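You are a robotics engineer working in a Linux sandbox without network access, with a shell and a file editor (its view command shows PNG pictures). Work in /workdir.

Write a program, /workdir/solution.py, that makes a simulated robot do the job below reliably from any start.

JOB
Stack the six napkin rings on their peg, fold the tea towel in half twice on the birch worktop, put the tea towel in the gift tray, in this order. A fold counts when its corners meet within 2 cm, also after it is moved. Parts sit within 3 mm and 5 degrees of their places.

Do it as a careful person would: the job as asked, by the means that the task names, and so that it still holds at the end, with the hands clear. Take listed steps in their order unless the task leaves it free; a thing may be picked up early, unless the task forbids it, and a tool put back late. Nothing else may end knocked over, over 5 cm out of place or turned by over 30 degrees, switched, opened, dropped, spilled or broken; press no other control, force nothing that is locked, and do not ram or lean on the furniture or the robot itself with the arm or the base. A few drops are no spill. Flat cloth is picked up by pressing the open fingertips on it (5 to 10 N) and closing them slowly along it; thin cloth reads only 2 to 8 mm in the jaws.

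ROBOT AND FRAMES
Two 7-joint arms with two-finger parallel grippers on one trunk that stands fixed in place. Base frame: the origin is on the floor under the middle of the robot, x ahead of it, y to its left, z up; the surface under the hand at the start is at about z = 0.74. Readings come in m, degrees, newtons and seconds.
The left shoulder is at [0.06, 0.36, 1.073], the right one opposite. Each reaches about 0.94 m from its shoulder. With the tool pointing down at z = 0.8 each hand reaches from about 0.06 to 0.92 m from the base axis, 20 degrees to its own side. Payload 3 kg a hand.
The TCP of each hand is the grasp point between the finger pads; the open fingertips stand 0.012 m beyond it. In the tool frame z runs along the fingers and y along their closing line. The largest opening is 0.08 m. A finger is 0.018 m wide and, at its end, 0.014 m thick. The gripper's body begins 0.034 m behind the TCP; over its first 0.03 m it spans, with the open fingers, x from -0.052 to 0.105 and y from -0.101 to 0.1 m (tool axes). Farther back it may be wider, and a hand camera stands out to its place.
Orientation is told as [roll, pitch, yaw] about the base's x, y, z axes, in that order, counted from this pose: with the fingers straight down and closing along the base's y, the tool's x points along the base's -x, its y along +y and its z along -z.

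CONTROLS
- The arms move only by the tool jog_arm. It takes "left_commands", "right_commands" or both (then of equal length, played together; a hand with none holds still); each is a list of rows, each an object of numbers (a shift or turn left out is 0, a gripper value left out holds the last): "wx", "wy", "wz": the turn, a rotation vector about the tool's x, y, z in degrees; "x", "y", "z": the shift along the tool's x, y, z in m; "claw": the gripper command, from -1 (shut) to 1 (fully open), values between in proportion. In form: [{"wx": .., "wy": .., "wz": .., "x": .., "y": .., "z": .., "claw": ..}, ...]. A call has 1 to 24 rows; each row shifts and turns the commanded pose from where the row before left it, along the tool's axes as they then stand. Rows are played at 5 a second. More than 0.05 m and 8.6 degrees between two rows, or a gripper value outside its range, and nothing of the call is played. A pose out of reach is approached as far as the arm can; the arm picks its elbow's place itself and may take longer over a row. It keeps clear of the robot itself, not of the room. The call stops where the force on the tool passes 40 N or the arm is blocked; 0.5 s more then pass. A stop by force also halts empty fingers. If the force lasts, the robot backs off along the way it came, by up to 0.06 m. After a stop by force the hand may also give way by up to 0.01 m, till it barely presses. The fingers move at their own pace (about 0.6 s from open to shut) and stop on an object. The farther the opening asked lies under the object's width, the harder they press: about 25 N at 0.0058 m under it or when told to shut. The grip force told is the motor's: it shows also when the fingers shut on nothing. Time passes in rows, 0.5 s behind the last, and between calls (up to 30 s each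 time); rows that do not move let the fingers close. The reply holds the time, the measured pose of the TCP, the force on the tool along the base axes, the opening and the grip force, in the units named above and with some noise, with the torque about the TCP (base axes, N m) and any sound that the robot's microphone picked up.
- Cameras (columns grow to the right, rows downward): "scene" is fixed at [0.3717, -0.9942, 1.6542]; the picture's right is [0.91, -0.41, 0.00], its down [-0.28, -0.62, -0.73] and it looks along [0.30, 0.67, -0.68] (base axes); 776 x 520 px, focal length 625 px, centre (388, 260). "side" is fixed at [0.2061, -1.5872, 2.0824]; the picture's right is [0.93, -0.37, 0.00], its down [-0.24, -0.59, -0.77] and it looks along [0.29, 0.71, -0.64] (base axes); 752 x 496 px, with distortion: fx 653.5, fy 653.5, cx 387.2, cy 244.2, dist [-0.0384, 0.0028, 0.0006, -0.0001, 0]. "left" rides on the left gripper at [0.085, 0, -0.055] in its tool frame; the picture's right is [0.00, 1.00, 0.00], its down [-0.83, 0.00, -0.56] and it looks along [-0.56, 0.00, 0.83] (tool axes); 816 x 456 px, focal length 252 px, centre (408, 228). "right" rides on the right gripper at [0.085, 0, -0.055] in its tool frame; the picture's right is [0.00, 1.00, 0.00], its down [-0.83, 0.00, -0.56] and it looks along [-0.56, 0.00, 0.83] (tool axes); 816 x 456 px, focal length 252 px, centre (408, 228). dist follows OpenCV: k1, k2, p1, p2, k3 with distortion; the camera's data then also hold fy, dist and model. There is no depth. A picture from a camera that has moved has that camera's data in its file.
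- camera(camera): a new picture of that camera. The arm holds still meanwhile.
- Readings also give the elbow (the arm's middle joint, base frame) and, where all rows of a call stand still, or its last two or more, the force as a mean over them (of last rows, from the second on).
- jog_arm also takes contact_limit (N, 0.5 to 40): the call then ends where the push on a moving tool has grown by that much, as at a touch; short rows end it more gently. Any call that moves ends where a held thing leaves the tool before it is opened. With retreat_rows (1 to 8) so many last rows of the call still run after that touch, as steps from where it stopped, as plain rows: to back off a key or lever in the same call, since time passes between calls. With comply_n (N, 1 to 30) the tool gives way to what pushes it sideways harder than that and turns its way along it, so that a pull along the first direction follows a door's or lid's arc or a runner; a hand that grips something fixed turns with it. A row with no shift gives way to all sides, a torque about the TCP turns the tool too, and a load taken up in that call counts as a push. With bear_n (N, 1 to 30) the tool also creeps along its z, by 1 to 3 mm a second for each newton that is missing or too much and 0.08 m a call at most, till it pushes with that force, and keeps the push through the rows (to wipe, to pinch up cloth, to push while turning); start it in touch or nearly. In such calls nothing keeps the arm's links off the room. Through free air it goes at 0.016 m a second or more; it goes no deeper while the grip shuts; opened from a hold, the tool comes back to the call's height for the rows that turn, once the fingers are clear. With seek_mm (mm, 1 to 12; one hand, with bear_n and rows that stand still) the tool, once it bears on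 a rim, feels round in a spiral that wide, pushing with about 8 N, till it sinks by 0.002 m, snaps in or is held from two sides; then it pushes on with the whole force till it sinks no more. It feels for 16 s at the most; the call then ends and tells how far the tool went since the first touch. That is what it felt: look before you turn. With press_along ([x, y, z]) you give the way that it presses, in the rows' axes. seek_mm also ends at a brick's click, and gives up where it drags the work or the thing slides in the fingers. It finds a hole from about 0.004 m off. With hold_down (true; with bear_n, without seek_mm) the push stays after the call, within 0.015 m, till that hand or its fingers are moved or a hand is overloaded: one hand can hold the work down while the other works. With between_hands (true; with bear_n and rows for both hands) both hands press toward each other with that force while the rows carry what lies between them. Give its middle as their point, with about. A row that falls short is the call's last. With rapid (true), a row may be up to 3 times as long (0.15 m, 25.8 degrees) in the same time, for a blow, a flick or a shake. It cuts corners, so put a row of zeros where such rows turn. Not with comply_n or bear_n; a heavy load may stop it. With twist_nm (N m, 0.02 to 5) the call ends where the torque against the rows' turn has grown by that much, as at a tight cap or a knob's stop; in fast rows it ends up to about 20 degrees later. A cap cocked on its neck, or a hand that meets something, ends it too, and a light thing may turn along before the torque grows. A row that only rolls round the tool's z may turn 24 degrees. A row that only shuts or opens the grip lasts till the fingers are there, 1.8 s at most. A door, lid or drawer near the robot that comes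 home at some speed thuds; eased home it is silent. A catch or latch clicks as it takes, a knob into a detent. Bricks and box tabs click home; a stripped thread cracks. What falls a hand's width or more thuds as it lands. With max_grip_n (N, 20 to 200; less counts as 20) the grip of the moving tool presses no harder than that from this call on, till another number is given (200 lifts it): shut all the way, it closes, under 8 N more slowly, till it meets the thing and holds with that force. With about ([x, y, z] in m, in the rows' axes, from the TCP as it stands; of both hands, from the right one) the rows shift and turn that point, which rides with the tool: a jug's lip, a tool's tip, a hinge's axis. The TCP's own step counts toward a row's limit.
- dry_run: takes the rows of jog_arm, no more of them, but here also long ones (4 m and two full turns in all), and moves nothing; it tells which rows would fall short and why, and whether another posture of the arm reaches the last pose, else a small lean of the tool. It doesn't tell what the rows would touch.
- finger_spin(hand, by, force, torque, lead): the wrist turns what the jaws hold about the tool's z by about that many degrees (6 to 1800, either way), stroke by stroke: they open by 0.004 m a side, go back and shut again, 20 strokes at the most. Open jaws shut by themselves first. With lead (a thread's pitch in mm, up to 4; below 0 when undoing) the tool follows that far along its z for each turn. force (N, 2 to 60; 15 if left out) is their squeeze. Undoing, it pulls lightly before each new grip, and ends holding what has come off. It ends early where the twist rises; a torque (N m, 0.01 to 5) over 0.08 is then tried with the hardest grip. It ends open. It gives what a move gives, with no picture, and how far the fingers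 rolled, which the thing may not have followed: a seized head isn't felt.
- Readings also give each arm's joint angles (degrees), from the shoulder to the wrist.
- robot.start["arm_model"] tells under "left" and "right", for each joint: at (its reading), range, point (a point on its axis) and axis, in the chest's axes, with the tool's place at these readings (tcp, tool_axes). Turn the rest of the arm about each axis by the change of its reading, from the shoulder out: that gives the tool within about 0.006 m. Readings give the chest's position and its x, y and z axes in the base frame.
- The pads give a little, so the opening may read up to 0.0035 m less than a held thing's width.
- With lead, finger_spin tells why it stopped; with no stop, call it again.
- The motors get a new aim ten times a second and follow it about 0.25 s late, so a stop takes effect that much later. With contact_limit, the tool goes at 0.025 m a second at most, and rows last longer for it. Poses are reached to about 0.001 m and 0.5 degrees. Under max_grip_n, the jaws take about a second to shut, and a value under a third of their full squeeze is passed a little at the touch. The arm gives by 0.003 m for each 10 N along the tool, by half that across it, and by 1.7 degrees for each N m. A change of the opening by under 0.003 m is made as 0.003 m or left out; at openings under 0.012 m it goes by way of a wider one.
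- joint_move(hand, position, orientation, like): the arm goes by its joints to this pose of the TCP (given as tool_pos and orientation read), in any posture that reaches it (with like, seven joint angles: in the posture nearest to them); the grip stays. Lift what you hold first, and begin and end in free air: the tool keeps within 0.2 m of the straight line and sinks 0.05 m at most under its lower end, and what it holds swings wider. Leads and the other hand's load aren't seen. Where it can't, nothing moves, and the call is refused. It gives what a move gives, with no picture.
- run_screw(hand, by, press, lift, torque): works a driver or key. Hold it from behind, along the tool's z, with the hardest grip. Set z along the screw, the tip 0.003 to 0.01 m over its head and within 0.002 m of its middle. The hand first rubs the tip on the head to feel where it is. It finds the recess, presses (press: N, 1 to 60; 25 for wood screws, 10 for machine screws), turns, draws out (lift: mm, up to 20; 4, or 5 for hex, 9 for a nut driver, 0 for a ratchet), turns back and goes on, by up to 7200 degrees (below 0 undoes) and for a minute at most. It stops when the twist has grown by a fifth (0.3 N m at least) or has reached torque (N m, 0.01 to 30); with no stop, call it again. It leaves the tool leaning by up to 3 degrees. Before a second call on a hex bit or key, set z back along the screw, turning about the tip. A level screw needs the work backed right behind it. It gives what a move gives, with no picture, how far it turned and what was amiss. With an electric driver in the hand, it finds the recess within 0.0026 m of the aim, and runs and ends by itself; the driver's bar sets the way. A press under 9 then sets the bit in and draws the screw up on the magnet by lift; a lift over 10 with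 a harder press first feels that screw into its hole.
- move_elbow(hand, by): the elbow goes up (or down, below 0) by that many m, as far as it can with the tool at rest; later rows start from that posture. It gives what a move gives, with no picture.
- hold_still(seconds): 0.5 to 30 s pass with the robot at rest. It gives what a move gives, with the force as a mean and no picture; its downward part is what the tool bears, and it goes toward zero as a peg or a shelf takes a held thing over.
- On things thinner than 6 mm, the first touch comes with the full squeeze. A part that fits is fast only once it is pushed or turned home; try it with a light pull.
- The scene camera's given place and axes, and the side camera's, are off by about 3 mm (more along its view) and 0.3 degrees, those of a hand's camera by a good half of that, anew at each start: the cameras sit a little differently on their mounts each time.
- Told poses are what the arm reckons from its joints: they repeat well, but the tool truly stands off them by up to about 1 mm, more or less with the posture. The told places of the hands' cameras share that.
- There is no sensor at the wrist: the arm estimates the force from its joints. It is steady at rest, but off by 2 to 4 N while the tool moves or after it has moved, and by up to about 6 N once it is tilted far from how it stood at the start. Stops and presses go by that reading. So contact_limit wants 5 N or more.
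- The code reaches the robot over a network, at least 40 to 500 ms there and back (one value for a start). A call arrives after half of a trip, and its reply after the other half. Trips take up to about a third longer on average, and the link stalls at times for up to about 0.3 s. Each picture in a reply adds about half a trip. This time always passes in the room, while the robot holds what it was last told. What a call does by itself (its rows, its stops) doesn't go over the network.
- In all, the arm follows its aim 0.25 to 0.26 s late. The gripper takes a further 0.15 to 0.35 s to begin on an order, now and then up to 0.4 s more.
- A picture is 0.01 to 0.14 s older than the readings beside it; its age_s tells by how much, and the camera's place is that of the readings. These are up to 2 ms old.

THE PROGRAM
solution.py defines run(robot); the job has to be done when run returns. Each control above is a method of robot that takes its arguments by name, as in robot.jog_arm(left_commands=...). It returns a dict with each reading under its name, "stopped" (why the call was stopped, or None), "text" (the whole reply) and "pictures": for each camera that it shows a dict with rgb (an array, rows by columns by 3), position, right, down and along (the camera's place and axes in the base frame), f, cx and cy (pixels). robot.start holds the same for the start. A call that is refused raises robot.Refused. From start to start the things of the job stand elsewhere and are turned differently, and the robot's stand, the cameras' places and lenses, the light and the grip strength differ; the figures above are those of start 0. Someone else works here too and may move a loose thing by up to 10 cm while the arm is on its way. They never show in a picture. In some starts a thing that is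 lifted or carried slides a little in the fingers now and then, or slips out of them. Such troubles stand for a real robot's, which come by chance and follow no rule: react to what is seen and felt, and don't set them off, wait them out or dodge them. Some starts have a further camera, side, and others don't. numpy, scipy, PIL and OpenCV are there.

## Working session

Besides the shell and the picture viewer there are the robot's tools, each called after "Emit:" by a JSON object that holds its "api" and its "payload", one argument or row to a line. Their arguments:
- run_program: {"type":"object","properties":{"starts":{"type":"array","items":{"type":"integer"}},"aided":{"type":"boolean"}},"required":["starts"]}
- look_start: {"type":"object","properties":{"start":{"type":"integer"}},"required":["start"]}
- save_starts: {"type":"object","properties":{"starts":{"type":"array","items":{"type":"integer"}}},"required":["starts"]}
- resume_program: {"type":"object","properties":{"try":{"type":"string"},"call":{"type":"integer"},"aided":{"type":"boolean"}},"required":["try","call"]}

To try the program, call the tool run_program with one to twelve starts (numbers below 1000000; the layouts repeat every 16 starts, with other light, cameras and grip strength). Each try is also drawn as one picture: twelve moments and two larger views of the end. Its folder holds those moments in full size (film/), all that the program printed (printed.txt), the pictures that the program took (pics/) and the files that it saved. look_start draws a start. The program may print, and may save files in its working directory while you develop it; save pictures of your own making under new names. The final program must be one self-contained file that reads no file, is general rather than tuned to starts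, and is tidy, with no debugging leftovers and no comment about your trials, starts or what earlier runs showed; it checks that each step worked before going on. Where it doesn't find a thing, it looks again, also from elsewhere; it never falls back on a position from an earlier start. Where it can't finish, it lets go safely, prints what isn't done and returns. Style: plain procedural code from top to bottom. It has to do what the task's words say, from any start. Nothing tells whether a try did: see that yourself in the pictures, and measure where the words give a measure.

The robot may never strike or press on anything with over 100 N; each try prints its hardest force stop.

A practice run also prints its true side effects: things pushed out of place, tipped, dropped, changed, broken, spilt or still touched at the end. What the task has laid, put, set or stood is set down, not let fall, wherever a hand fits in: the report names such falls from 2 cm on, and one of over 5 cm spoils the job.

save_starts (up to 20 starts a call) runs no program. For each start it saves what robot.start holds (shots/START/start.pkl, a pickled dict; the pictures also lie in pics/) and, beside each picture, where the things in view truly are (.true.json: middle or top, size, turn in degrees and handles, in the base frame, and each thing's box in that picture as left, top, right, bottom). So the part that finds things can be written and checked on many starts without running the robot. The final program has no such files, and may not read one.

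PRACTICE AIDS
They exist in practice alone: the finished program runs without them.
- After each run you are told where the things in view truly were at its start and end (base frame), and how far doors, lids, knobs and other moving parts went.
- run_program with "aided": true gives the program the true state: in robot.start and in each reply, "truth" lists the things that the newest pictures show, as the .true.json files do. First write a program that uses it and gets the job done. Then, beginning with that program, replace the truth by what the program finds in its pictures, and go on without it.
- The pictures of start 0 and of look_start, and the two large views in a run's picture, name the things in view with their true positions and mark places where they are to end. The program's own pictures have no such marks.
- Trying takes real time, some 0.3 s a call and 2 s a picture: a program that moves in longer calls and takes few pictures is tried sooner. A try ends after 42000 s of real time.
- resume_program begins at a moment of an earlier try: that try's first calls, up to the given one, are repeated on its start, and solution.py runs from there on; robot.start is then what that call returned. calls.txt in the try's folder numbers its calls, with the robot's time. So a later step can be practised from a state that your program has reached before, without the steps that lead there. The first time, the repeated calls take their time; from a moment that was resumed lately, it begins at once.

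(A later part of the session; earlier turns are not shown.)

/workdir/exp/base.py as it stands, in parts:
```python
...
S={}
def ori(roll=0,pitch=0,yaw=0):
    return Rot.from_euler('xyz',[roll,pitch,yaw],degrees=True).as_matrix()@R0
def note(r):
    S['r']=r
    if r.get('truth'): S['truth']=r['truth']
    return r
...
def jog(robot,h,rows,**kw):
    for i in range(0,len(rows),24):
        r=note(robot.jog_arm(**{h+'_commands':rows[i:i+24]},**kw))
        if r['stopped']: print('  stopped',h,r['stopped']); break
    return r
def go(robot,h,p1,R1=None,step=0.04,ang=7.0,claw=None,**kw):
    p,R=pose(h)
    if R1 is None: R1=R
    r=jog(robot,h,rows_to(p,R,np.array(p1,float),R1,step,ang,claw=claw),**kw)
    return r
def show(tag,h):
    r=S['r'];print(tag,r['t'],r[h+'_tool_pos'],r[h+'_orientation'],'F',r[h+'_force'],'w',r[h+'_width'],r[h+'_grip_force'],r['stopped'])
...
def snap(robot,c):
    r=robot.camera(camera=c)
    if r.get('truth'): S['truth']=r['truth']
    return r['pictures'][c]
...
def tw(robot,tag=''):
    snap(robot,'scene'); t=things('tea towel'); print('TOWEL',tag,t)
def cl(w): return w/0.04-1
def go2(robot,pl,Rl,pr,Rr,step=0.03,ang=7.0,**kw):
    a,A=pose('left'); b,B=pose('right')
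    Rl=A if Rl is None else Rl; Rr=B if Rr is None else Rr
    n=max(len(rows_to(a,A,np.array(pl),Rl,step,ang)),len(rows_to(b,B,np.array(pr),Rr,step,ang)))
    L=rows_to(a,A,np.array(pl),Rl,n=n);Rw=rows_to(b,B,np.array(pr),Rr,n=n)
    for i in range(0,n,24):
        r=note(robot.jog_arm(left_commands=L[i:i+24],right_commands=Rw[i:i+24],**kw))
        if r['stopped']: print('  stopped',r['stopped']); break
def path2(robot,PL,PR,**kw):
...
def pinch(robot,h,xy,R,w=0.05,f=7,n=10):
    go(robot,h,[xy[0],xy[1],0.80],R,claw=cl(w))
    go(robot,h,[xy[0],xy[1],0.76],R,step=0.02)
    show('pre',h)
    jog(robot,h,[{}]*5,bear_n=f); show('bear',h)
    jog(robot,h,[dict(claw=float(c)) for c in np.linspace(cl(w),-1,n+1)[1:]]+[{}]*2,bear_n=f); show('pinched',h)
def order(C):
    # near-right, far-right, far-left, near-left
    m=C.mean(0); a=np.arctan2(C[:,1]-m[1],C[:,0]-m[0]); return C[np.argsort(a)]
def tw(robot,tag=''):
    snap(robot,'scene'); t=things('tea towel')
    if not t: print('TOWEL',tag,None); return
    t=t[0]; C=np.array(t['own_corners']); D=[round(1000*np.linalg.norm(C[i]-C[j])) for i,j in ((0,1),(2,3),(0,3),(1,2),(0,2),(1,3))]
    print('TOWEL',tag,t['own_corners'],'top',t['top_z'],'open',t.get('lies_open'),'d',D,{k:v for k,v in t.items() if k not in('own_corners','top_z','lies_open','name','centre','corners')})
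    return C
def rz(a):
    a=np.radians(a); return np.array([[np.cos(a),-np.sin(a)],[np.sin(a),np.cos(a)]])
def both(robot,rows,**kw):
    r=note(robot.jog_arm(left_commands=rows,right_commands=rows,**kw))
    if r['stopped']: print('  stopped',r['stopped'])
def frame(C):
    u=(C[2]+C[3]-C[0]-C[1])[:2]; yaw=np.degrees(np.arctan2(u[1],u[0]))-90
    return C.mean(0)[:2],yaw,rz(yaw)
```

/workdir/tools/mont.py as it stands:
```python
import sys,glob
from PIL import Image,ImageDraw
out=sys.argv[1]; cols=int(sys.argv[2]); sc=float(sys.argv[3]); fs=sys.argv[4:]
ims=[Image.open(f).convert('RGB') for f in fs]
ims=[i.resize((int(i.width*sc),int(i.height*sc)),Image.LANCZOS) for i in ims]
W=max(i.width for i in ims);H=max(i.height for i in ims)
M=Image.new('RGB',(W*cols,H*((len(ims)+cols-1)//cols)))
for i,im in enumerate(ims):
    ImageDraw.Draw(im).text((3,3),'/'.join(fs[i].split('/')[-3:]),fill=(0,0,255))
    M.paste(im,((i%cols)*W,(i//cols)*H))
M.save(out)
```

Emit:
{"api": "resume_program", "payload": {
  "try": "runs/005_start10",
  "call": 15,
  "aided": true
}}

```text
start 10: the program ran to its end; ended at 67 s after 24 calls; force stops 0; side effects: none; picture: runs/006_start10/film.png
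truly, at the start (base frame, m): napkin ring middle [0.302, 0.423, 0.758], turned 164.0 degrees; napkin ring middle [0.28, 0.531, 0.754], turned 173.0 degrees; napkin ring middle [0.397, 0.393, 0.758], turned -40.0 degrees; napkin ring middle [0.404, 0.497, 0.758], turned -60.0 degrees; napkin ring middle [0.469, 0.359, 0.754], turned -175.0 degrees; napkin ring middle [0.483, 0.531, 0.758], turned 170.0 degrees; tea towel middle [0.664, 0.173, 0.741], its own corners [[0.82, 0.418, 0.741], [0.484, 0.395, 0.752], [0.512, -0.063, 0.741], [0.845, -0.041, 0.747]], 100% lying open; birch worktop top [0.648, 0.09, 0.74], turned -90.0 degrees; gift tray top [0.5, -0.344, 0.744], turned -96.0 degrees; wooden peg middle [0.57, 0.455, 0.818], turned -90.0 degrees; ring board middle [0.453, 0.455, 0.744], turned -90.0 degrees
truly, at the end (base frame, m): napkin ring middle [0.302, 0.423, 0.758], turned 164.0 degrees; napkin ring middle [0.28, 0.531, 0.754], turned 173.0 degrees; napkin ring middle [0.397, 0.393, 0.758], turned -40.0 degrees; napkin ring middle [0.404, 0.497, 0.758], turned -60.0 degrees; napkin ring middle [0.469, 0.359, 0.754], turned -174.0 degrees; napkin ring middle [0.483, 0.531, 0.758], turned 170.0 degrees; tea towel middle [0.455, 0.084, 0.744], its own corners [[0.415, 0.314, 0.747], [0.392, 0.318, 0.741], [0.397, -0.143, 0.741], [0.425, -0.137, 0.745]], 46% lying open; birch worktop top [0.648, 0.09, 0.74], turned -90.0 degrees; gift tray top [0.5, -0.344, 0.744], turned -96.0 degrees; ring board middle [0.453, 0.455, 0.744], turned -90.0 degrees; wooden peg middle [0.57, 0.455, 0.818], turned -90.0 degrees; gift tray middle [0.5, -0.344, 0.752], turned -96.0 degrees
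TOWEL s [[0.71, 0.322, 0.741], [0.373, 0.318, 0.741], [0.376, -0.141, 0.741], [0.713, -0.139, 0.741]] top 0.743 open 1.0 d [337, 337, 461, 459, 571, 570] {}
bear 40.3 [0.6835, 0.2966, 0.7537] [0.0, -0.1, 90.5] F [-1.0, 1.5, 6.6] w 0.04 0.1 None
bear 40.3 [0.6993, -0.1136, 0.7535] [0.3, 0.1, 90.3] F [-0.6, -0.9, 7.4] w 0.0402 1.1 None
p 48.3 [0.6839, 0.2967, 0.7537] [-0.2, 0.0, 90.3] F [2.8, -0.4, 6.7] w 0.0024 32.8 None
p 48.3 [0.6996, -0.1134, 0.7536] [-0.1, 0.0, 90.2] F [-0.3, 0.3, 6.9] w 0.0024 33.0 None
TOWEL pinched [[0.697, 0.321, 0.741], [0.393, 0.318, 0.741], [0.396, -0.143, 0.741], [0.7, -0.133, 0.742]] top 0.755 open 0.97 d [304, 304, 454, 461, 553, 546] {}
mid 53.3 [0.5442, 0.2948, 0.8777] [0.2, 0.0, 90.3] F [1.4, 0.3, -0.6] w 0.0024 33.4 None
mid 53.3 [0.5542, -0.1167, 0.8772] [0.2, 0.0, 90.3] F [0.2, 0.4, -0.2] w 0.0024 32.8 None
TOWEL mid [[0.554, 0.317, 0.854], [0.392, 0.318, 0.741], [0.397, -0.143, 0.741], [0.555, -0.137, 0.866]] top 0.878 open 0.57 d [198, 202, 454, 461, 499, 499] {}
TOWEL end [[0.421, 0.314, 0.744], [0.393, 0.318, 0.741], [0.397, -0.143, 0.741], [0.411, -0.138, 0.753]] top 0.767 open 0.46 d [28, 19, 452, 461, 458, 457] {}
TOWEL released [[0.415, 0.314, 0.747], [0.392, 0.318, 0.741], [0.397, -0.143, 0.741], [0.425, -0.137, 0.745]] top 0.769 open 0.46 d [24, 29, 451, 461, 457, 456] {}
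```

```bash
cd /workdir; P=runs/006_start10/pics; python3 tools/mont.py view/a.png 2 0.9 $(ls $P/*left.png $P/*right.png | grep -v 000_ | sort| tail -10)
```

```text
(no output)
```

View /workdir/view/a.png

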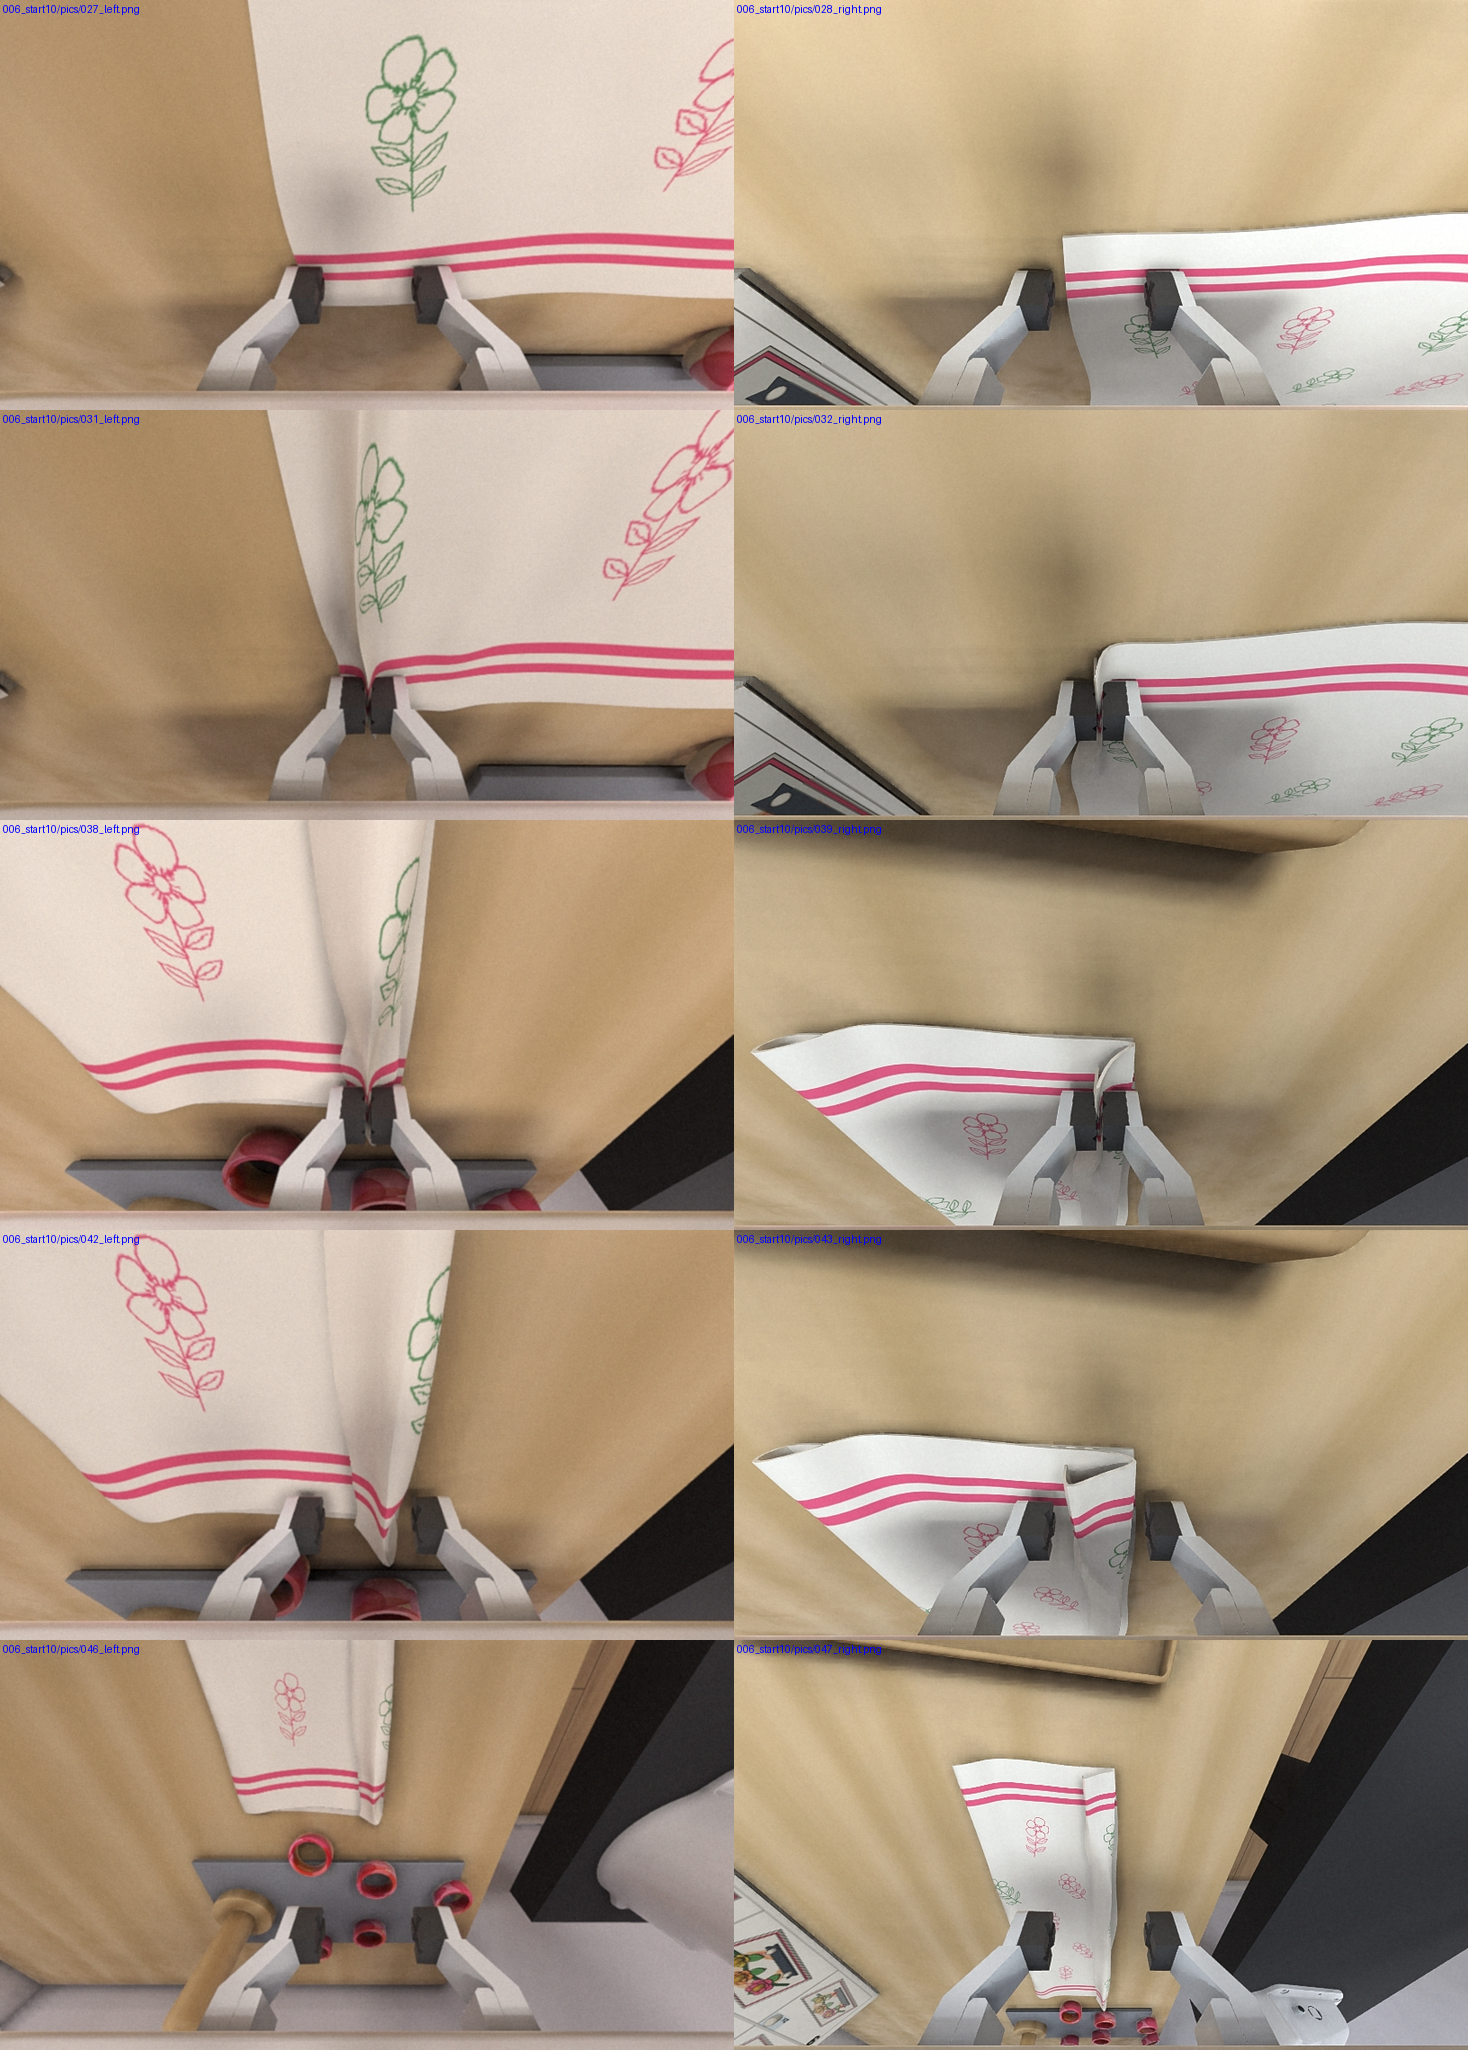

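```bash
cd /workdir; cat > exp/e6.py <<'E'
def line(P,step):
    out=[]
    for a,b in zip(P[:-1],P[1:]):
        a=np.array(a,float);b=np.array(b,float);n=max(1,int(np.ceil(np.linalg.norm(b-a)/step)))
        out+=[a+(b-a)*(k+1)/n for k in range(n)]
    return out
def run(robot):
    note(robot.start)
    C=order(tw(robot,'s')); m,yaw,Q=frame(C)
    w=0.04
    gl=(C[2]+C[3])[:2]/2+Q@[0,-0.03]; gr=(C[0]+C[1])[:2]/2+Q@[0,0.03]
    Rl=ori(0,0,yaw+90);Rr=ori(0,0,yaw+90)
    go(robot,'left',[*gl,0.95],Rl,claw=cl(w)); go(robot,'right',[*gr,0.9],Rr,claw=cl(w))
    go2(robot,[*gl,0.757],Rl,[*gr,0.757],Rr)
    both(robot,[{}]*6,bear_n=7); show('bear','left'); show('bear','right')
    both(robot,[dict(claw=float(c)) for c in np.linspace(cl(w),-1,11)[1:]]+[{}]*2,bear_n=7); show('p','left'); show('p','right')
    snap(robot,'right'); tw(robot,'pinched')
    def mv(P,step):
        p=line(P,step)
        path2(robot,[([*(gl+Q@[a,0]),z],None) for a,z in p],[([*(gr+Q@[a,0]),z],None) for a,z in p])
    mv([(0,0.754),(0,0.93),(0.13,0.93)],0.015); tw(robot,'hang'); snap(robot,'right')
    mv([(0.13,0.93),(0.08,0.90),(-0.12,0.765)],0.01); tw(robot,'laid'); snap(robot,'right')
    both(robot,[dict(claw=float(c)) for c in np.linspace(-1,cl(0.02),4)[1:]]+[{}]*2); snap(robot,'right')
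    mv([(-0.12,0.765),(-0.15,0.765),(-0.15,0.9)],0.02)
    tw(robot,'released'); snap(robot,'left'); snap(robot,'right')
E
cat exp/base.py exp/e6.py > solution.py
```

```text
(no output)
```

Emit:
{"api": "resume_program", "payload": {
  "try": "runs/005_start10",
  "call": 15,
  "aided": true
}}

```text
start 10: the program ran to its end; ended at 68 s after 21 calls; force stops 0; side effects: none; picture: runs/007_start10/film.png
truly, at the start (base frame, m): napkin ring middle [0.302, 0.423, 0.758], turned 164.0 degrees; napkin ring middle [0.28, 0.531, 0.754], turned 173.0 degrees; napkin ring middle [0.397, 0.393, 0.758], turned -40.0 degrees; napkin ring middle [0.404, 0.497, 0.758], turned -60.0 degrees; napkin ring middle [0.469, 0.359, 0.754], turned -175.0 degrees; napkin ring middle [0.483, 0.531, 0.758], turned 170.0 degrees; tea towel middle [0.664, 0.173, 0.741], its own corners [[0.82, 0.418, 0.741], [0.484, 0.395, 0.752], [0.512, -0.063, 0.741], [0.845, -0.041, 0.747]], 100% lying open; birch worktop top [0.648, 0.09, 0.74], turned -90.0 degrees; gift tray top [0.5, -0.344, 0.744], turned -96.0 degrees; wooden peg middle [0.57, 0.455, 0.818], turned -90.0 degrees; ring board middle [0.453, 0.455, 0.744], turned -90.0 degrees
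truly, at the end (base frame, m): napkin ring middle [0.302, 0.423, 0.758], turned 164.0 degrees; napkin ring middle [0.28, 0.531, 0.754], turned 173.0 degrees; napkin ring middle [0.397, 0.393, 0.758], turned -40.0 degrees; napkin ring middle [0.404, 0.497, 0.758], turned -60.0 degrees; napkin ring middle [0.469, 0.359, 0.754], turned -174.0 degrees; napkin ring middle [0.483, 0.531, 0.758], turned 170.0 degrees; tea towel middle [0.494, 0.084, 0.742], its own corners [[0.572, 0.322, 0.743], [0.569, 0.317, 0.741], [0.568, -0.144, 0.741], [0.58, -0.138, 0.743]], 53% lying open; birch worktop top [0.648, 0.09, 0.74], turned -90.0 degrees; gift tray top [0.5, -0.344, 0.744], turned -96.0 degrees; ring board middle [0.453, 0.455, 0.744], turned -90.0 degrees; wooden peg middle [0.57, 0.455, 0.818], turned -90.0 degrees; gift tray middle [0.5, -0.344, 0.752], turned -96.0 degrees
TOWEL s [[0.71, 0.322, 0.741], [0.373, 0.318, 0.741], [0.376, -0.141, 0.741], [0.713, -0.139, 0.741]] top 0.743 open 1.0 d [337, 337, 461, 459, 571, 570] {}
bear 39.9 [0.5423, 0.2896, 0.754] [-0.1, 0.1, 90.6] F [-1.7, 1.1, 3.8] w 0.0402 0.4 None
bear 39.9 [0.5447, -0.1105, 0.7535] [-0.1, 0.1, 90.4] F [-1.5, -0.8, 7.8] w 0.04 0.3 None
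p 46.9 [0.5424, 0.2891, 0.7539] [-0.4, 0.1, 90.6] F [0.7, 0.8, 4.3] w 0.0024 33.0 None
p 46.9 [0.5446, -0.1101, 0.7535] [-0.1, -0.1, 90.1] F [-0.6, 2.0, 6.9] w 0.0019 33.1 None
TOWEL pinched [[0.692, 0.323, 0.741], [0.392, 0.318, 0.741], [0.396, -0.143, 0.741], [0.695, -0.139, 0.741]] top 0.76 open 0.92 d [300, 299, 462, 461, 552, 548] {}
TOWEL hang [[0.668, 0.324, 0.764], [0.662, 0.319, 0.76], [0.659, -0.139, 0.763], [0.67, -0.134, 0.757]] top 0.929 open 0.07 d [9, 13, 458, 458, 463, 453] {}
TOWEL laid [[0.572, 0.322, 0.743], [0.569, 0.317, 0.741], [0.569, -0.144, 0.741], [0.58, -0.138, 0.743]] top 0.767 open 0.49 d [6, 13, 460, 461, 466, 455] {}
TOWEL released [[0.572, 0.322, 0.743], [0.569, 0.317, 0.741], [0.568, -0.144, 0.741], [0.58, -0.138, 0.743]] top 0.755 open 0.53 d [6, 14, 460, 461, 466, 455] {}
```

```bash
cd /workdir; P=$(ls -d runs/* | tail -1)/pics; python3 tools/mont.py view/a.png 2 0.8 $(ls $P/*left.png $P/*right.png | grep -v 000_ | sort| tail -6)
```

```text
(no output)
```

View /workdir/view/a.png

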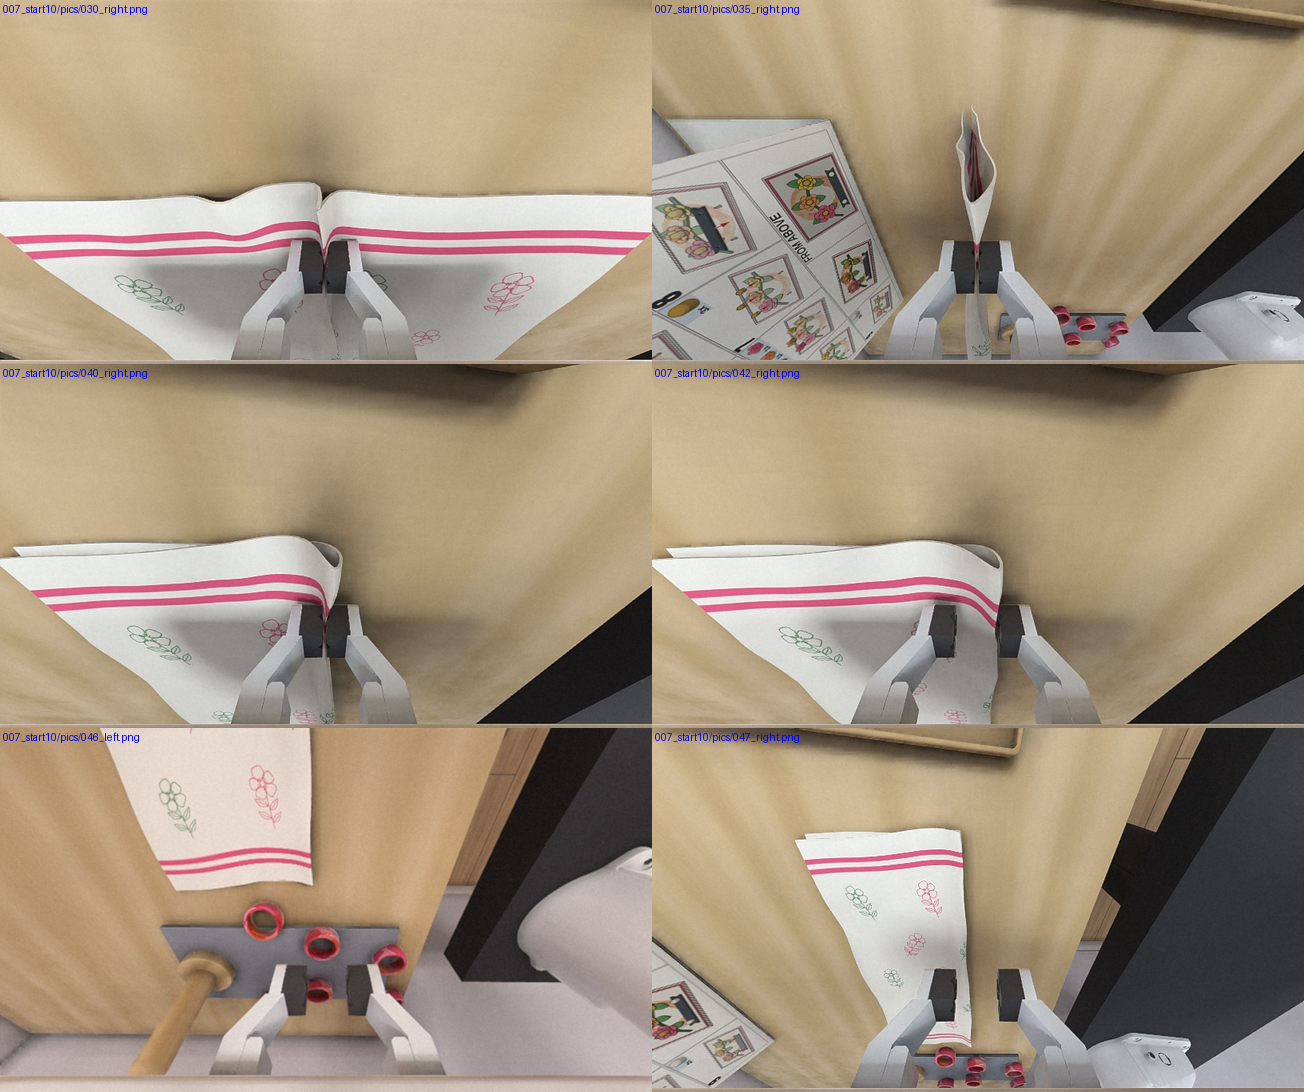

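```bash
cd /workdir; tail -3 runs/007_start10/calls.txt; cat >> exp/base.py <<'E'
def line(P,step):
    out=[]
    for a,b in zip(P[:-1],P[1:]):
        a=np.array(a,float);b=np.array(b,float);n=max(1,int(np.ceil(np.linalg.norm(b-a)/step)))
        out+=[a+(b-a)*(k+1)/n for k in range(n)]
    return out
E
cat > exp/e7.py <<'E'
def run(robot):
    note(robot.start)
    C=tw(robot,'s')
    g=C.mean(0)[:2]+[-0.082,0]
    go(robot,'left',[0.45,0.42,1.05],ori(0,0,0))
    pinch(robot,'right',g,ori(0,0,0),w=0.05); snap(robot,'right'); tw(robot,'pinched')
    def mv(P,step):
        p=line(P,step)
        path2(robot,None,[([*(g+[0,a]),z],None) for a,z in p])
    go(robot,'left',[0.25,0.36,1.0],ori(-40,-20,0))
    mv([(0,0.754),(0,0.99),(0.13,0.99)],0.015); show('hang','right'); tw(robot,'hang'); snap(robot,'right'); snap(robot,'left')
    mv([(0.13,0.99),(0.08,0.96),(-0.18,0.77)],0.01); tw(robot,'laid'); snap(robot,'right')
    jog(robot,'right',[dict(claw=float(c)) for c in np.linspace(-1,cl(0.02),4)[1:]]+[{}]*2)
    mv([(-0.18,0.77),(-0.21,0.77),(-0.21,0.9),(-0.1,0.9)],0.02)
    tw(robot,'released'); snap(robot,'right')
E
cat exp/base.py exp/e7.py > solution.py
```

```text
34 67.4 s camera
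35 67.8 s camera
36 68.1 s camera
```

Emit:
{"api": "resume_program", "payload": {
  "try": "runs/007_start10",
  "call": 36,
  "aided": true
}}

```text
start 10: the program ran to its end; ended at 123 s after 22 calls; force stops 0; side effects: none; picture: runs/008_start10/film.png
truly, at the start (base frame, m): napkin ring middle [0.302, 0.423, 0.758], turned 164.0 degrees; napkin ring middle [0.28, 0.531, 0.754], turned 173.0 degrees; napkin ring middle [0.397, 0.393, 0.758], turned -40.0 degrees; napkin ring middle [0.404, 0.497, 0.758], turned -60.0 degrees; napkin ring middle [0.469, 0.359, 0.754], turned -175.0 degrees; napkin ring middle [0.483, 0.531, 0.758], turned 170.0 degrees; tea towel middle [0.664, 0.173, 0.741], its own corners [[0.82, 0.418, 0.741], [0.484, 0.395, 0.752], [0.512, -0.063, 0.741], [0.845, -0.041, 0.747]], 100% lying open; birch worktop top [0.648, 0.09, 0.74], turned -90.0 degrees; gift tray top [0.5, -0.344, 0.744], turned -96.0 degrees; wooden peg middle [0.57, 0.455, 0.818], turned -90.0 degrees; ring board middle [0.453, 0.455, 0.744], turned -90.0 degrees
truly, at the end (base frame, m): napkin ring middle [0.302, 0.423, 0.758], turned 164.0 degrees; napkin ring middle [0.28, 0.531, 0.754], turned 173.0 degrees; napkin ring middle [0.397, 0.393, 0.758], turned -40.0 degrees; napkin ring middle [0.404, 0.497, 0.758], turned -60.0 degrees; napkin ring middle [0.469, 0.359, 0.754], turned -174.0 degrees; napkin ring middle [0.483, 0.531, 0.758], turned 170.0 degrees; tea towel middle [0.49, 0.001, 0.746], its own corners [[0.592, 0.106, 0.741], [0.571, 0.12, 0.742], [0.535, 0.117, 0.745], [0.526, 0.069, 0.741]], 28% lying open; birch worktop top [0.648, 0.09, 0.74], turned -90.0 degrees; gift tray top [0.5, -0.344, 0.744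], turned -96.0 degrees; ring board middle [0.453, 0.455, 0.744], turned -90.0 degrees; wooden peg middle [0.57, 0.455, 0.818], turned -90.0 degrees; gift tray middle [0.5, -0.344, 0.752], turned -96.0 degrees
TOWEL s [[0.572, 0.322, 0.743], [0.569, 0.317, 0.741], [0.568, -0.144, 0.741], [0.58, -0.138, 0.743]] top 0.755 open 0.53 d [6, 14, 460, 461, 466, 455] {}
pre 77.5 [0.4909, 0.0887, 0.76] [-0.1, 0.2, -0.2] F [0.8, -0.3, 0.0] w 0.0502 0.0 None
bear 79.2 [0.4918, 0.0893, 0.7543] [0.0, 0.1, -0.2] F [1.0, -1.7, 7.0] w 0.0502 0.0 None
pinched 92.7 [0.4922, 0.0894, 0.7544] [0.1, 0.2, 0.0] F [0.7, -0.8, 7.0] w 0.0038 7.4 None
TOWEL pinched [[0.573, 0.3, 0.743], [0.569, 0.3, 0.741], [0.567, -0.121, 0.741], [0.579, -0.115, 0.743]] top 0.779 open 0.47 d [4, 14, 415, 421, 421, 415] {}
hang 105.0 [0.4896, 0.2187, 0.9843] [0.0, -0.1, 0.1] F [0.7, -0.1, -0.1] w 0.0038 6.1 None
TOWEL hang [[0.572, 0.19, 0.77], [0.552, 0.191, 0.752], [0.529, 0.201, 0.748], [0.538, 0.191, 0.755]] top 0.988 open 0.06 d [27, 15, 37, 25, 50, 14] {}
TOWEL laid [[0.592, 0.106, 0.742], [0.571, 0.12, 0.742], [0.535, 0.117, 0.745], [0.526, 0.069, 0.741]] top 0.78 open 0.26 d [25, 49, 76, 36, 58, 68] {}
TOWEL released [[0.592, 0.106, 0.741], [0.571, 0.12, 0.742], [0.535, 0.117, 0.745], [0.526, 0.069, 0.741]] top 0.767 open 0.28 d [25, 49, 76, 36, 58, 68] {}
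```

```bash
cd /workdir; P=$(ls -d runs/* | tail -1)/pics; python3 tools/mont.py view/a.png 2 0.8 $(ls $P/*left.png $P/*right.png | grep -v 000_ | sort| tail -5) $(ls $P/*scene.png | tail -3 | head -1)
```

```text
(no output)
```

View /workdir/view/a.png

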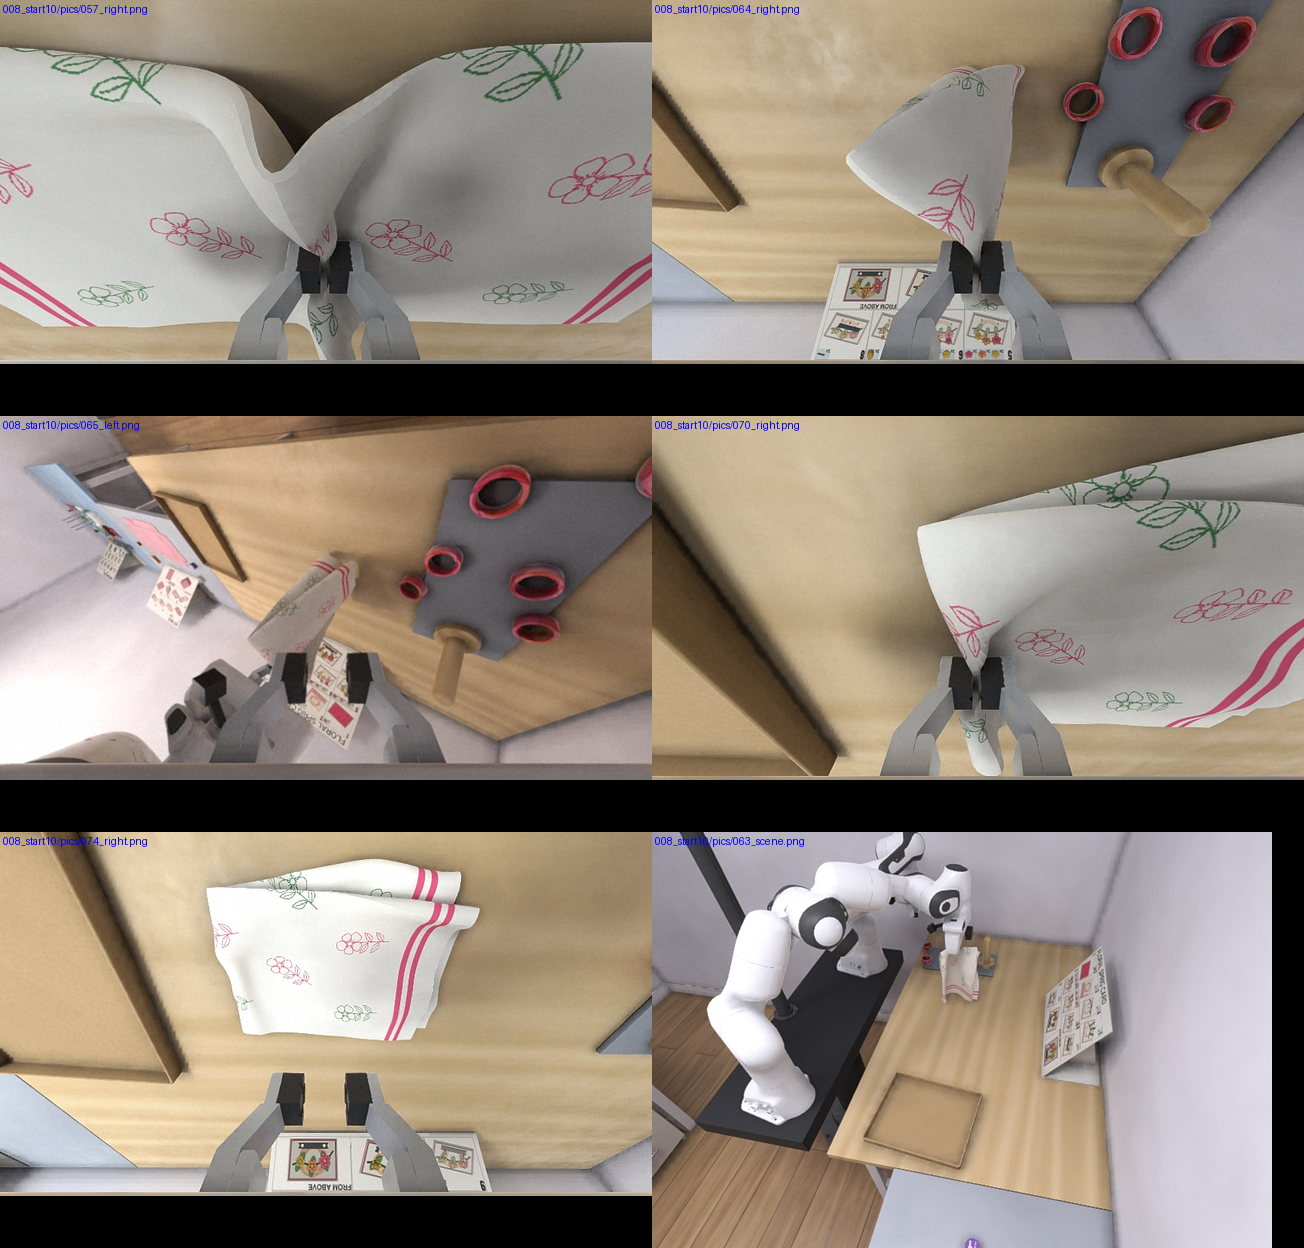

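```bash
cd /workdir; cat >> exp/base.py <<'E'
def pair(mid,half,a):
    d=rz(a)@[0,half]; return np.array([*(mid[:2]+d),mid[2]]),np.array([*(mid[:2]-d),mid[2]])
def carry(robot,P,half,yl,yr,step=0.012,lean=0,**kw):
    # P: list of (x,y,z,angle/300)
    p=line([[q[0],q[1],q[2],q[3]/300] for q in P],step)
    PL=[];PR=[]
    for q in p:
        a=q[3]*300; l,r=pair(q[:3],half,a); PL.append((l,ori(0,0,a+yl))); PR.append((r,ori(0,0,a+yr)))
    path2(robot,PL,PR,**kw)
def pinch2(robot,mid,half,a,yl,yr,w=0.04,f=7):
    l,r=pair(np.array([*mid,0.86]),half,a)
    go2(robot,l,ori(0,0,a+yl),r,ori(0,0,a+yr),step=0.04)
    both(robot,[dict(claw=cl(w))])
    l[2]=r[2]=0.758
    go2(robot,l,ori(0,0,a+yl),r,ori(0,0,a+yr)); show('pre','left'); show('pre','right')
    both(robot,[{}]*6,bear_n=f)
    both(robot,[dict(claw=float(cl(c))) for c in np.arange(w-0.006,0.011,-0.006)]+[dict(claw=-1),{}],bear_n=f); show('p','left'); show('p','right')
E
cat > exp/e8.py <<'E'
def run(robot):
    note(robot.start)
    C=order(tw(robot,'s')); m,yaw,Q=frame(C)
    half=0.168-0.025; a=yaw-90
    l,r=pair(np.array([*m,0.9]),half,a)
    go(robot,'right',[0.42,-0.15,0.92],ori(0,0,0)); go(robot,'left',l,ori(0,0,yaw))
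    pinch2(robot,m,half,a,90,90); snap(robot,'left'); snap(robot,'right'); tw(robot,'pinched')
    x,y=m
    carry(robot,[(x,y,0.754,a),(x,y,0.99,a),(x,0.21,0.99,-90)],half,90,90,step=0.02); tw(robot,'hang')
    carry(robot,[(x,0.21,0.99,-90),(x,0.16,0.965,-90),(x,-0.09,0.767,-90)],half,90,90); show('l','left');show('l','right')
    both(robot,[dict(claw=cl(0.02)),{}])
    carry(robot,[(x,-0.09,0.767,-90),(x,-0.12,0.767,-90),(x,-0.1,0.9,-90)],half,90,90,step=0.02)
    C=tw(robot,'released'); snap(robot,'left'); snap(robot,'right')
    go(robot,'right',[x,-0.2,0.92],ori(0,0,90)); go(robot,'left',[x,0.2,0.92],ori(0,0,-90))
    tw(robot,'r'); snap(robot,'left'); snap(robot,'right')
E
cat exp/base.py exp/e8.py > solution.py
```

```text
(no output)
```

Emit:
{"api": "resume_program", "payload": {
  "try": "runs/005_start10",
  "call": 15,
  "aided": true
}}

```text
start 10: the program ran to its end; ended at 79 s after 25 calls; force stops 0; side effects: none; picture: runs/009_start10/film.png
truly, at the start (base frame, m): napkin ring middle [0.302, 0.423, 0.758], turned 164.0 degrees; napkin ring middle [0.28, 0.531, 0.754], turned 173.0 degrees; napkin ring middle [0.397, 0.393, 0.758], turned -40.0 degrees; napkin ring middle [0.404, 0.497, 0.758], turned -60.0 degrees; napkin ring middle [0.469, 0.359, 0.754], turned -175.0 degrees; napkin ring middle [0.483, 0.531, 0.758], turned 170.0 degrees; tea towel middle [0.664, 0.173, 0.741], its own corners [[0.82, 0.418, 0.741], [0.484, 0.395, 0.752], [0.512, -0.063, 0.741], [0.845, -0.041, 0.747]], 100% lying open; birch worktop top [0.648, 0.09, 0.74], turned -90.0 degrees; gift tray top [0.5, -0.344, 0.744], turned -96.0 degrees; wooden peg middle [0.57, 0.455, 0.818], turned -90.0 degrees; ring board middle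 [0.453, 0.455, 0.744], turned -90.0 degrees
truly, at the end (base frame, m): napkin ring middle [0.302, 0.423, 0.758], turned 164.0 degrees; napkin ring middle [0.28, 0.531, 0.754], turned 173.0 degrees; napkin ring middle [0.397, 0.393, 0.758], turned -40.0 degrees; napkin ring middle [0.404, 0.497, 0.758], turned -60.0 degrees; napkin ring middle [0.469, 0.359, 0.754], turned -174.0 degrees; napkin ring middle [0.483, 0.531, 0.758], turned 170.0 degrees; tea towel middle [0.54, 0.007, 0.742], its own corners [[0.713, 0.122, 0.743], [0.376, 0.122, 0.741], [0.373, 0.114, 0.741], [0.71, 0.114, 0.741]], 51% lying open; birch worktop top [0.648, 0.09, 0.74], turned -90.0 degrees; gift tray top [0.5, -0.344, 0.744], turned -96.0 degrees; gift tray middle [0.5, -0.344, 0.752], turned -96.0 degrees; wooden peg middle [0.57, 0.455, 0.818], turned -90.0 degrees; ring board middle [0.453, 0.455, 0.744], turned -90.0 degrees; card leaflet middle [0.942, 0.09, 0.873], turned -90.0 degrees
TOWEL s [[0.71, 0.322, 0.741], [0.373, 0.318, 0.741], [0.376, -0.141, 0.741], [0.713, -0.139, 0.741]] top 0.743 open 1.0 d [337, 337, 461, 459, 571, 570] {}
pre 40.4 [0.6858, 0.0914, 0.758] [0.1, -0.2, 0.7] F [-1.0, 1.1, 0.1] w 0.04 0.1 None
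pre 40.4 [0.4007, 0.0891, 0.7579] [-0.1, 0.2, 0.2] F [1.1, -0.9, 0.8] w 0.04 0.0 None
p 50.9 [0.6866, 0.0904, 0.7536] [0.0, -0.5, 0.6] F [0.6, 0.6, 6.8] w 0.0024 33.1 None
p 50.9 [0.4008, 0.0896, 0.754] [0.4, -0.2, 0.4] F [1.1, 0.3, 6.0] w 0.0022 31.4 None
TOWEL pinched [[0.714, 0.301, 0.741], [0.377, 0.302, 0.741], [0.375, -0.122, 0.741], [0.713, -0.121, 0.741]] top 0.754 open 0.94 d [337, 338, 422, 424, 542, 540] {}
TOWEL hang [[0.716, 0.212, 0.76], [0.38, 0.211, 0.757], [0.377, 0.208, 0.76], [0.709, 0.189, 0.764]] top 0.987 open 0.06 d [336, 333, 24, 5, 339, 330] {}
l 65.9 [0.6864, -0.09, 0.7666] [0.1, -0.1, 0.1] F [-0.5, 1.8, 1.8] w 0.0024 32.4 None
l 65.9 [0.3994, -0.0904, 0.7678] [0.1, 0.2, -0.1] F [2.9, 0.5, 0.7] w 0.0022 30.8 None
TOWEL released [[0.713, 0.122, 0.743], [0.376, 0.122, 0.741], [0.373, 0.114, 0.741], [0.71, 0.114, 0.741]] top 0.755 open 0.51 d [337, 337, 9, 9, 340, 334] {}
TOWEL r [[0.713, 0.122, 0.743], [0.376, 0.122, 0.741], [0.373, 0.114, 0.741], [0.71, 0.114, 0.741]] top 0.755 open 0.51 d [337, 337, 9, 9, 340, 334] {}
```

```bash
cd /workdir; P=$(ls -d runs/* | tail -1)/pics; tail -1 $P/../calls.txt; python3 tools/mont.py view/a.png 2 0.8 $(ls $P/*left.png $P/*right.png | grep -v 000_ | sort| tail -6)
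```

```text
40 78.5 s camera
```

View /workdir/view/a.png

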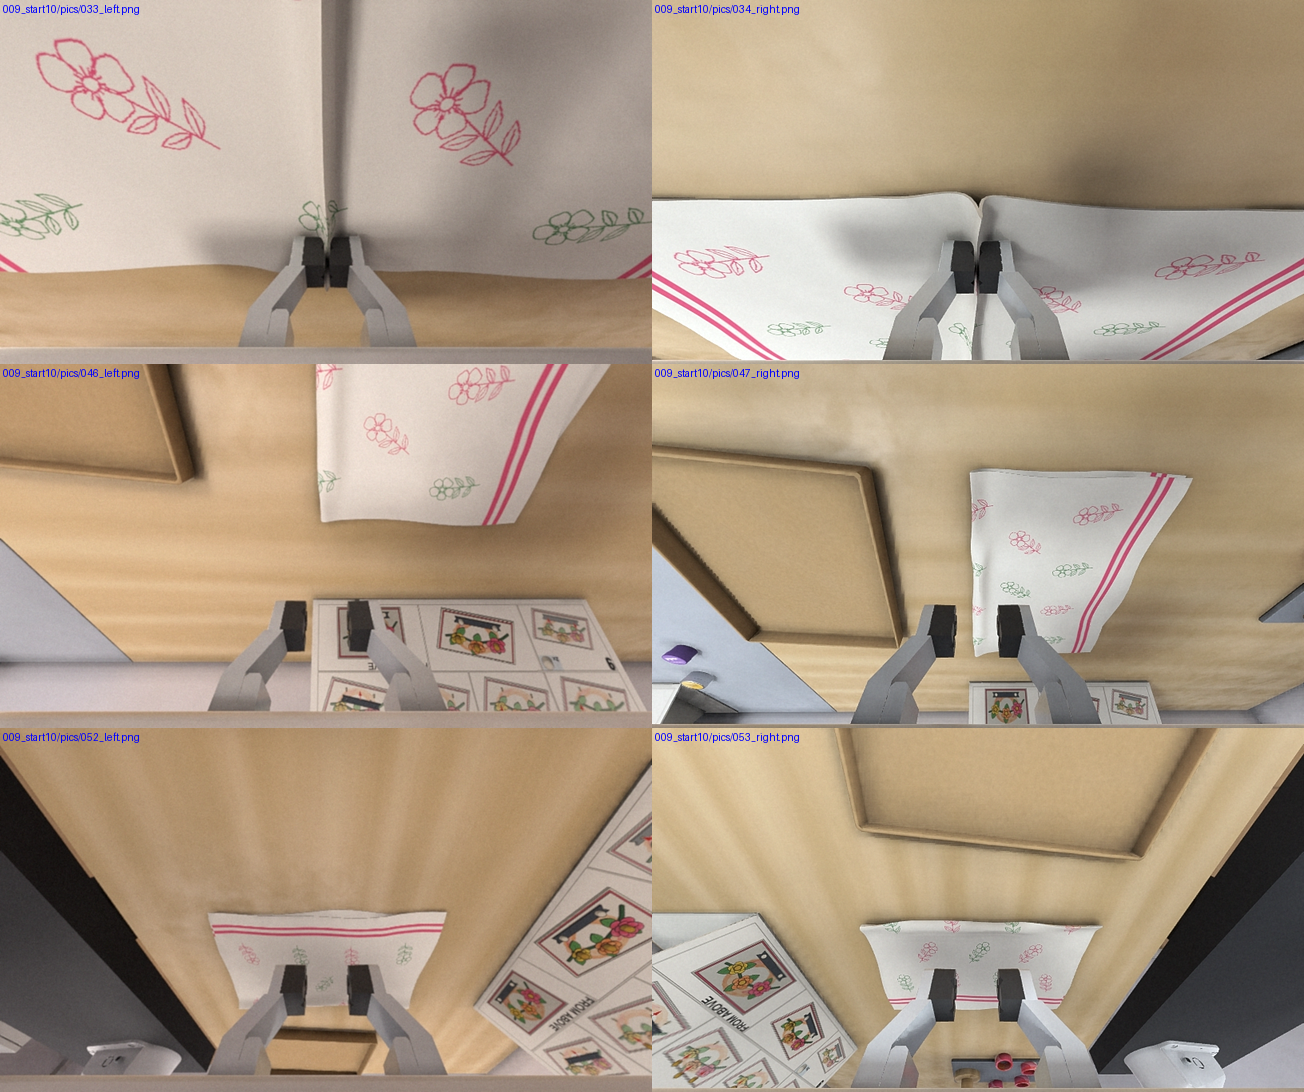

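```bash
cd /workdir; cat > exp/e9.py <<'E'
def run(robot):
    note(robot.start)
    C=tw(robot,'s'); c=C.mean(0)
    m=np.array([c[0],c[1]-0.113]); half=0.088; a=0
    pinch2(robot,m,half,a,-90,90,w=0.045); snap(robot,'left'); snap(robot,'right'); tw(robot,'pinched')
    x,y=m
    carry(robot,[(x,y,0.754,a),(x,y,0.935,a)],half,-90,90,step=0.02); tw(robot,'hang')
    carry(robot,[(x,y,0.935,a),(0.50,0.12,0.935,80)],half,-90,90,step=0.015); tw(robot,'hang'); show('l','left');show('l','right'); print(S['r']['text'])
    carry(robot,[(0.50,0.12,0.935,80),(0.507,0.08,0.905,80),(0.535,-0.11,0.77,80)],half,-90,90); show('l','left');show('l','right')
    tw(robot,'laid')
    both(robot,[dict(claw=cl(0.02)),{}])
    carry(robot,[(0.535,-0.11,0.77,80),(0.54,-0.14,0.77,80),(0.54,-0.1,0.9,80)],half,-90,90,step=0.02)
    C=tw(robot,'released')
    go(robot,'left',[0.4,0.25,0.95],ori(0,0,0)); go(robot,'right',[0.58,-0.06,0.92],ori(0,0,0))
    tw(robot,'r'); snap(robot,'left'); snap(robot,'right')
E
cat exp/base.py exp/e9.py > solution.py
```

```text
(no output)
```

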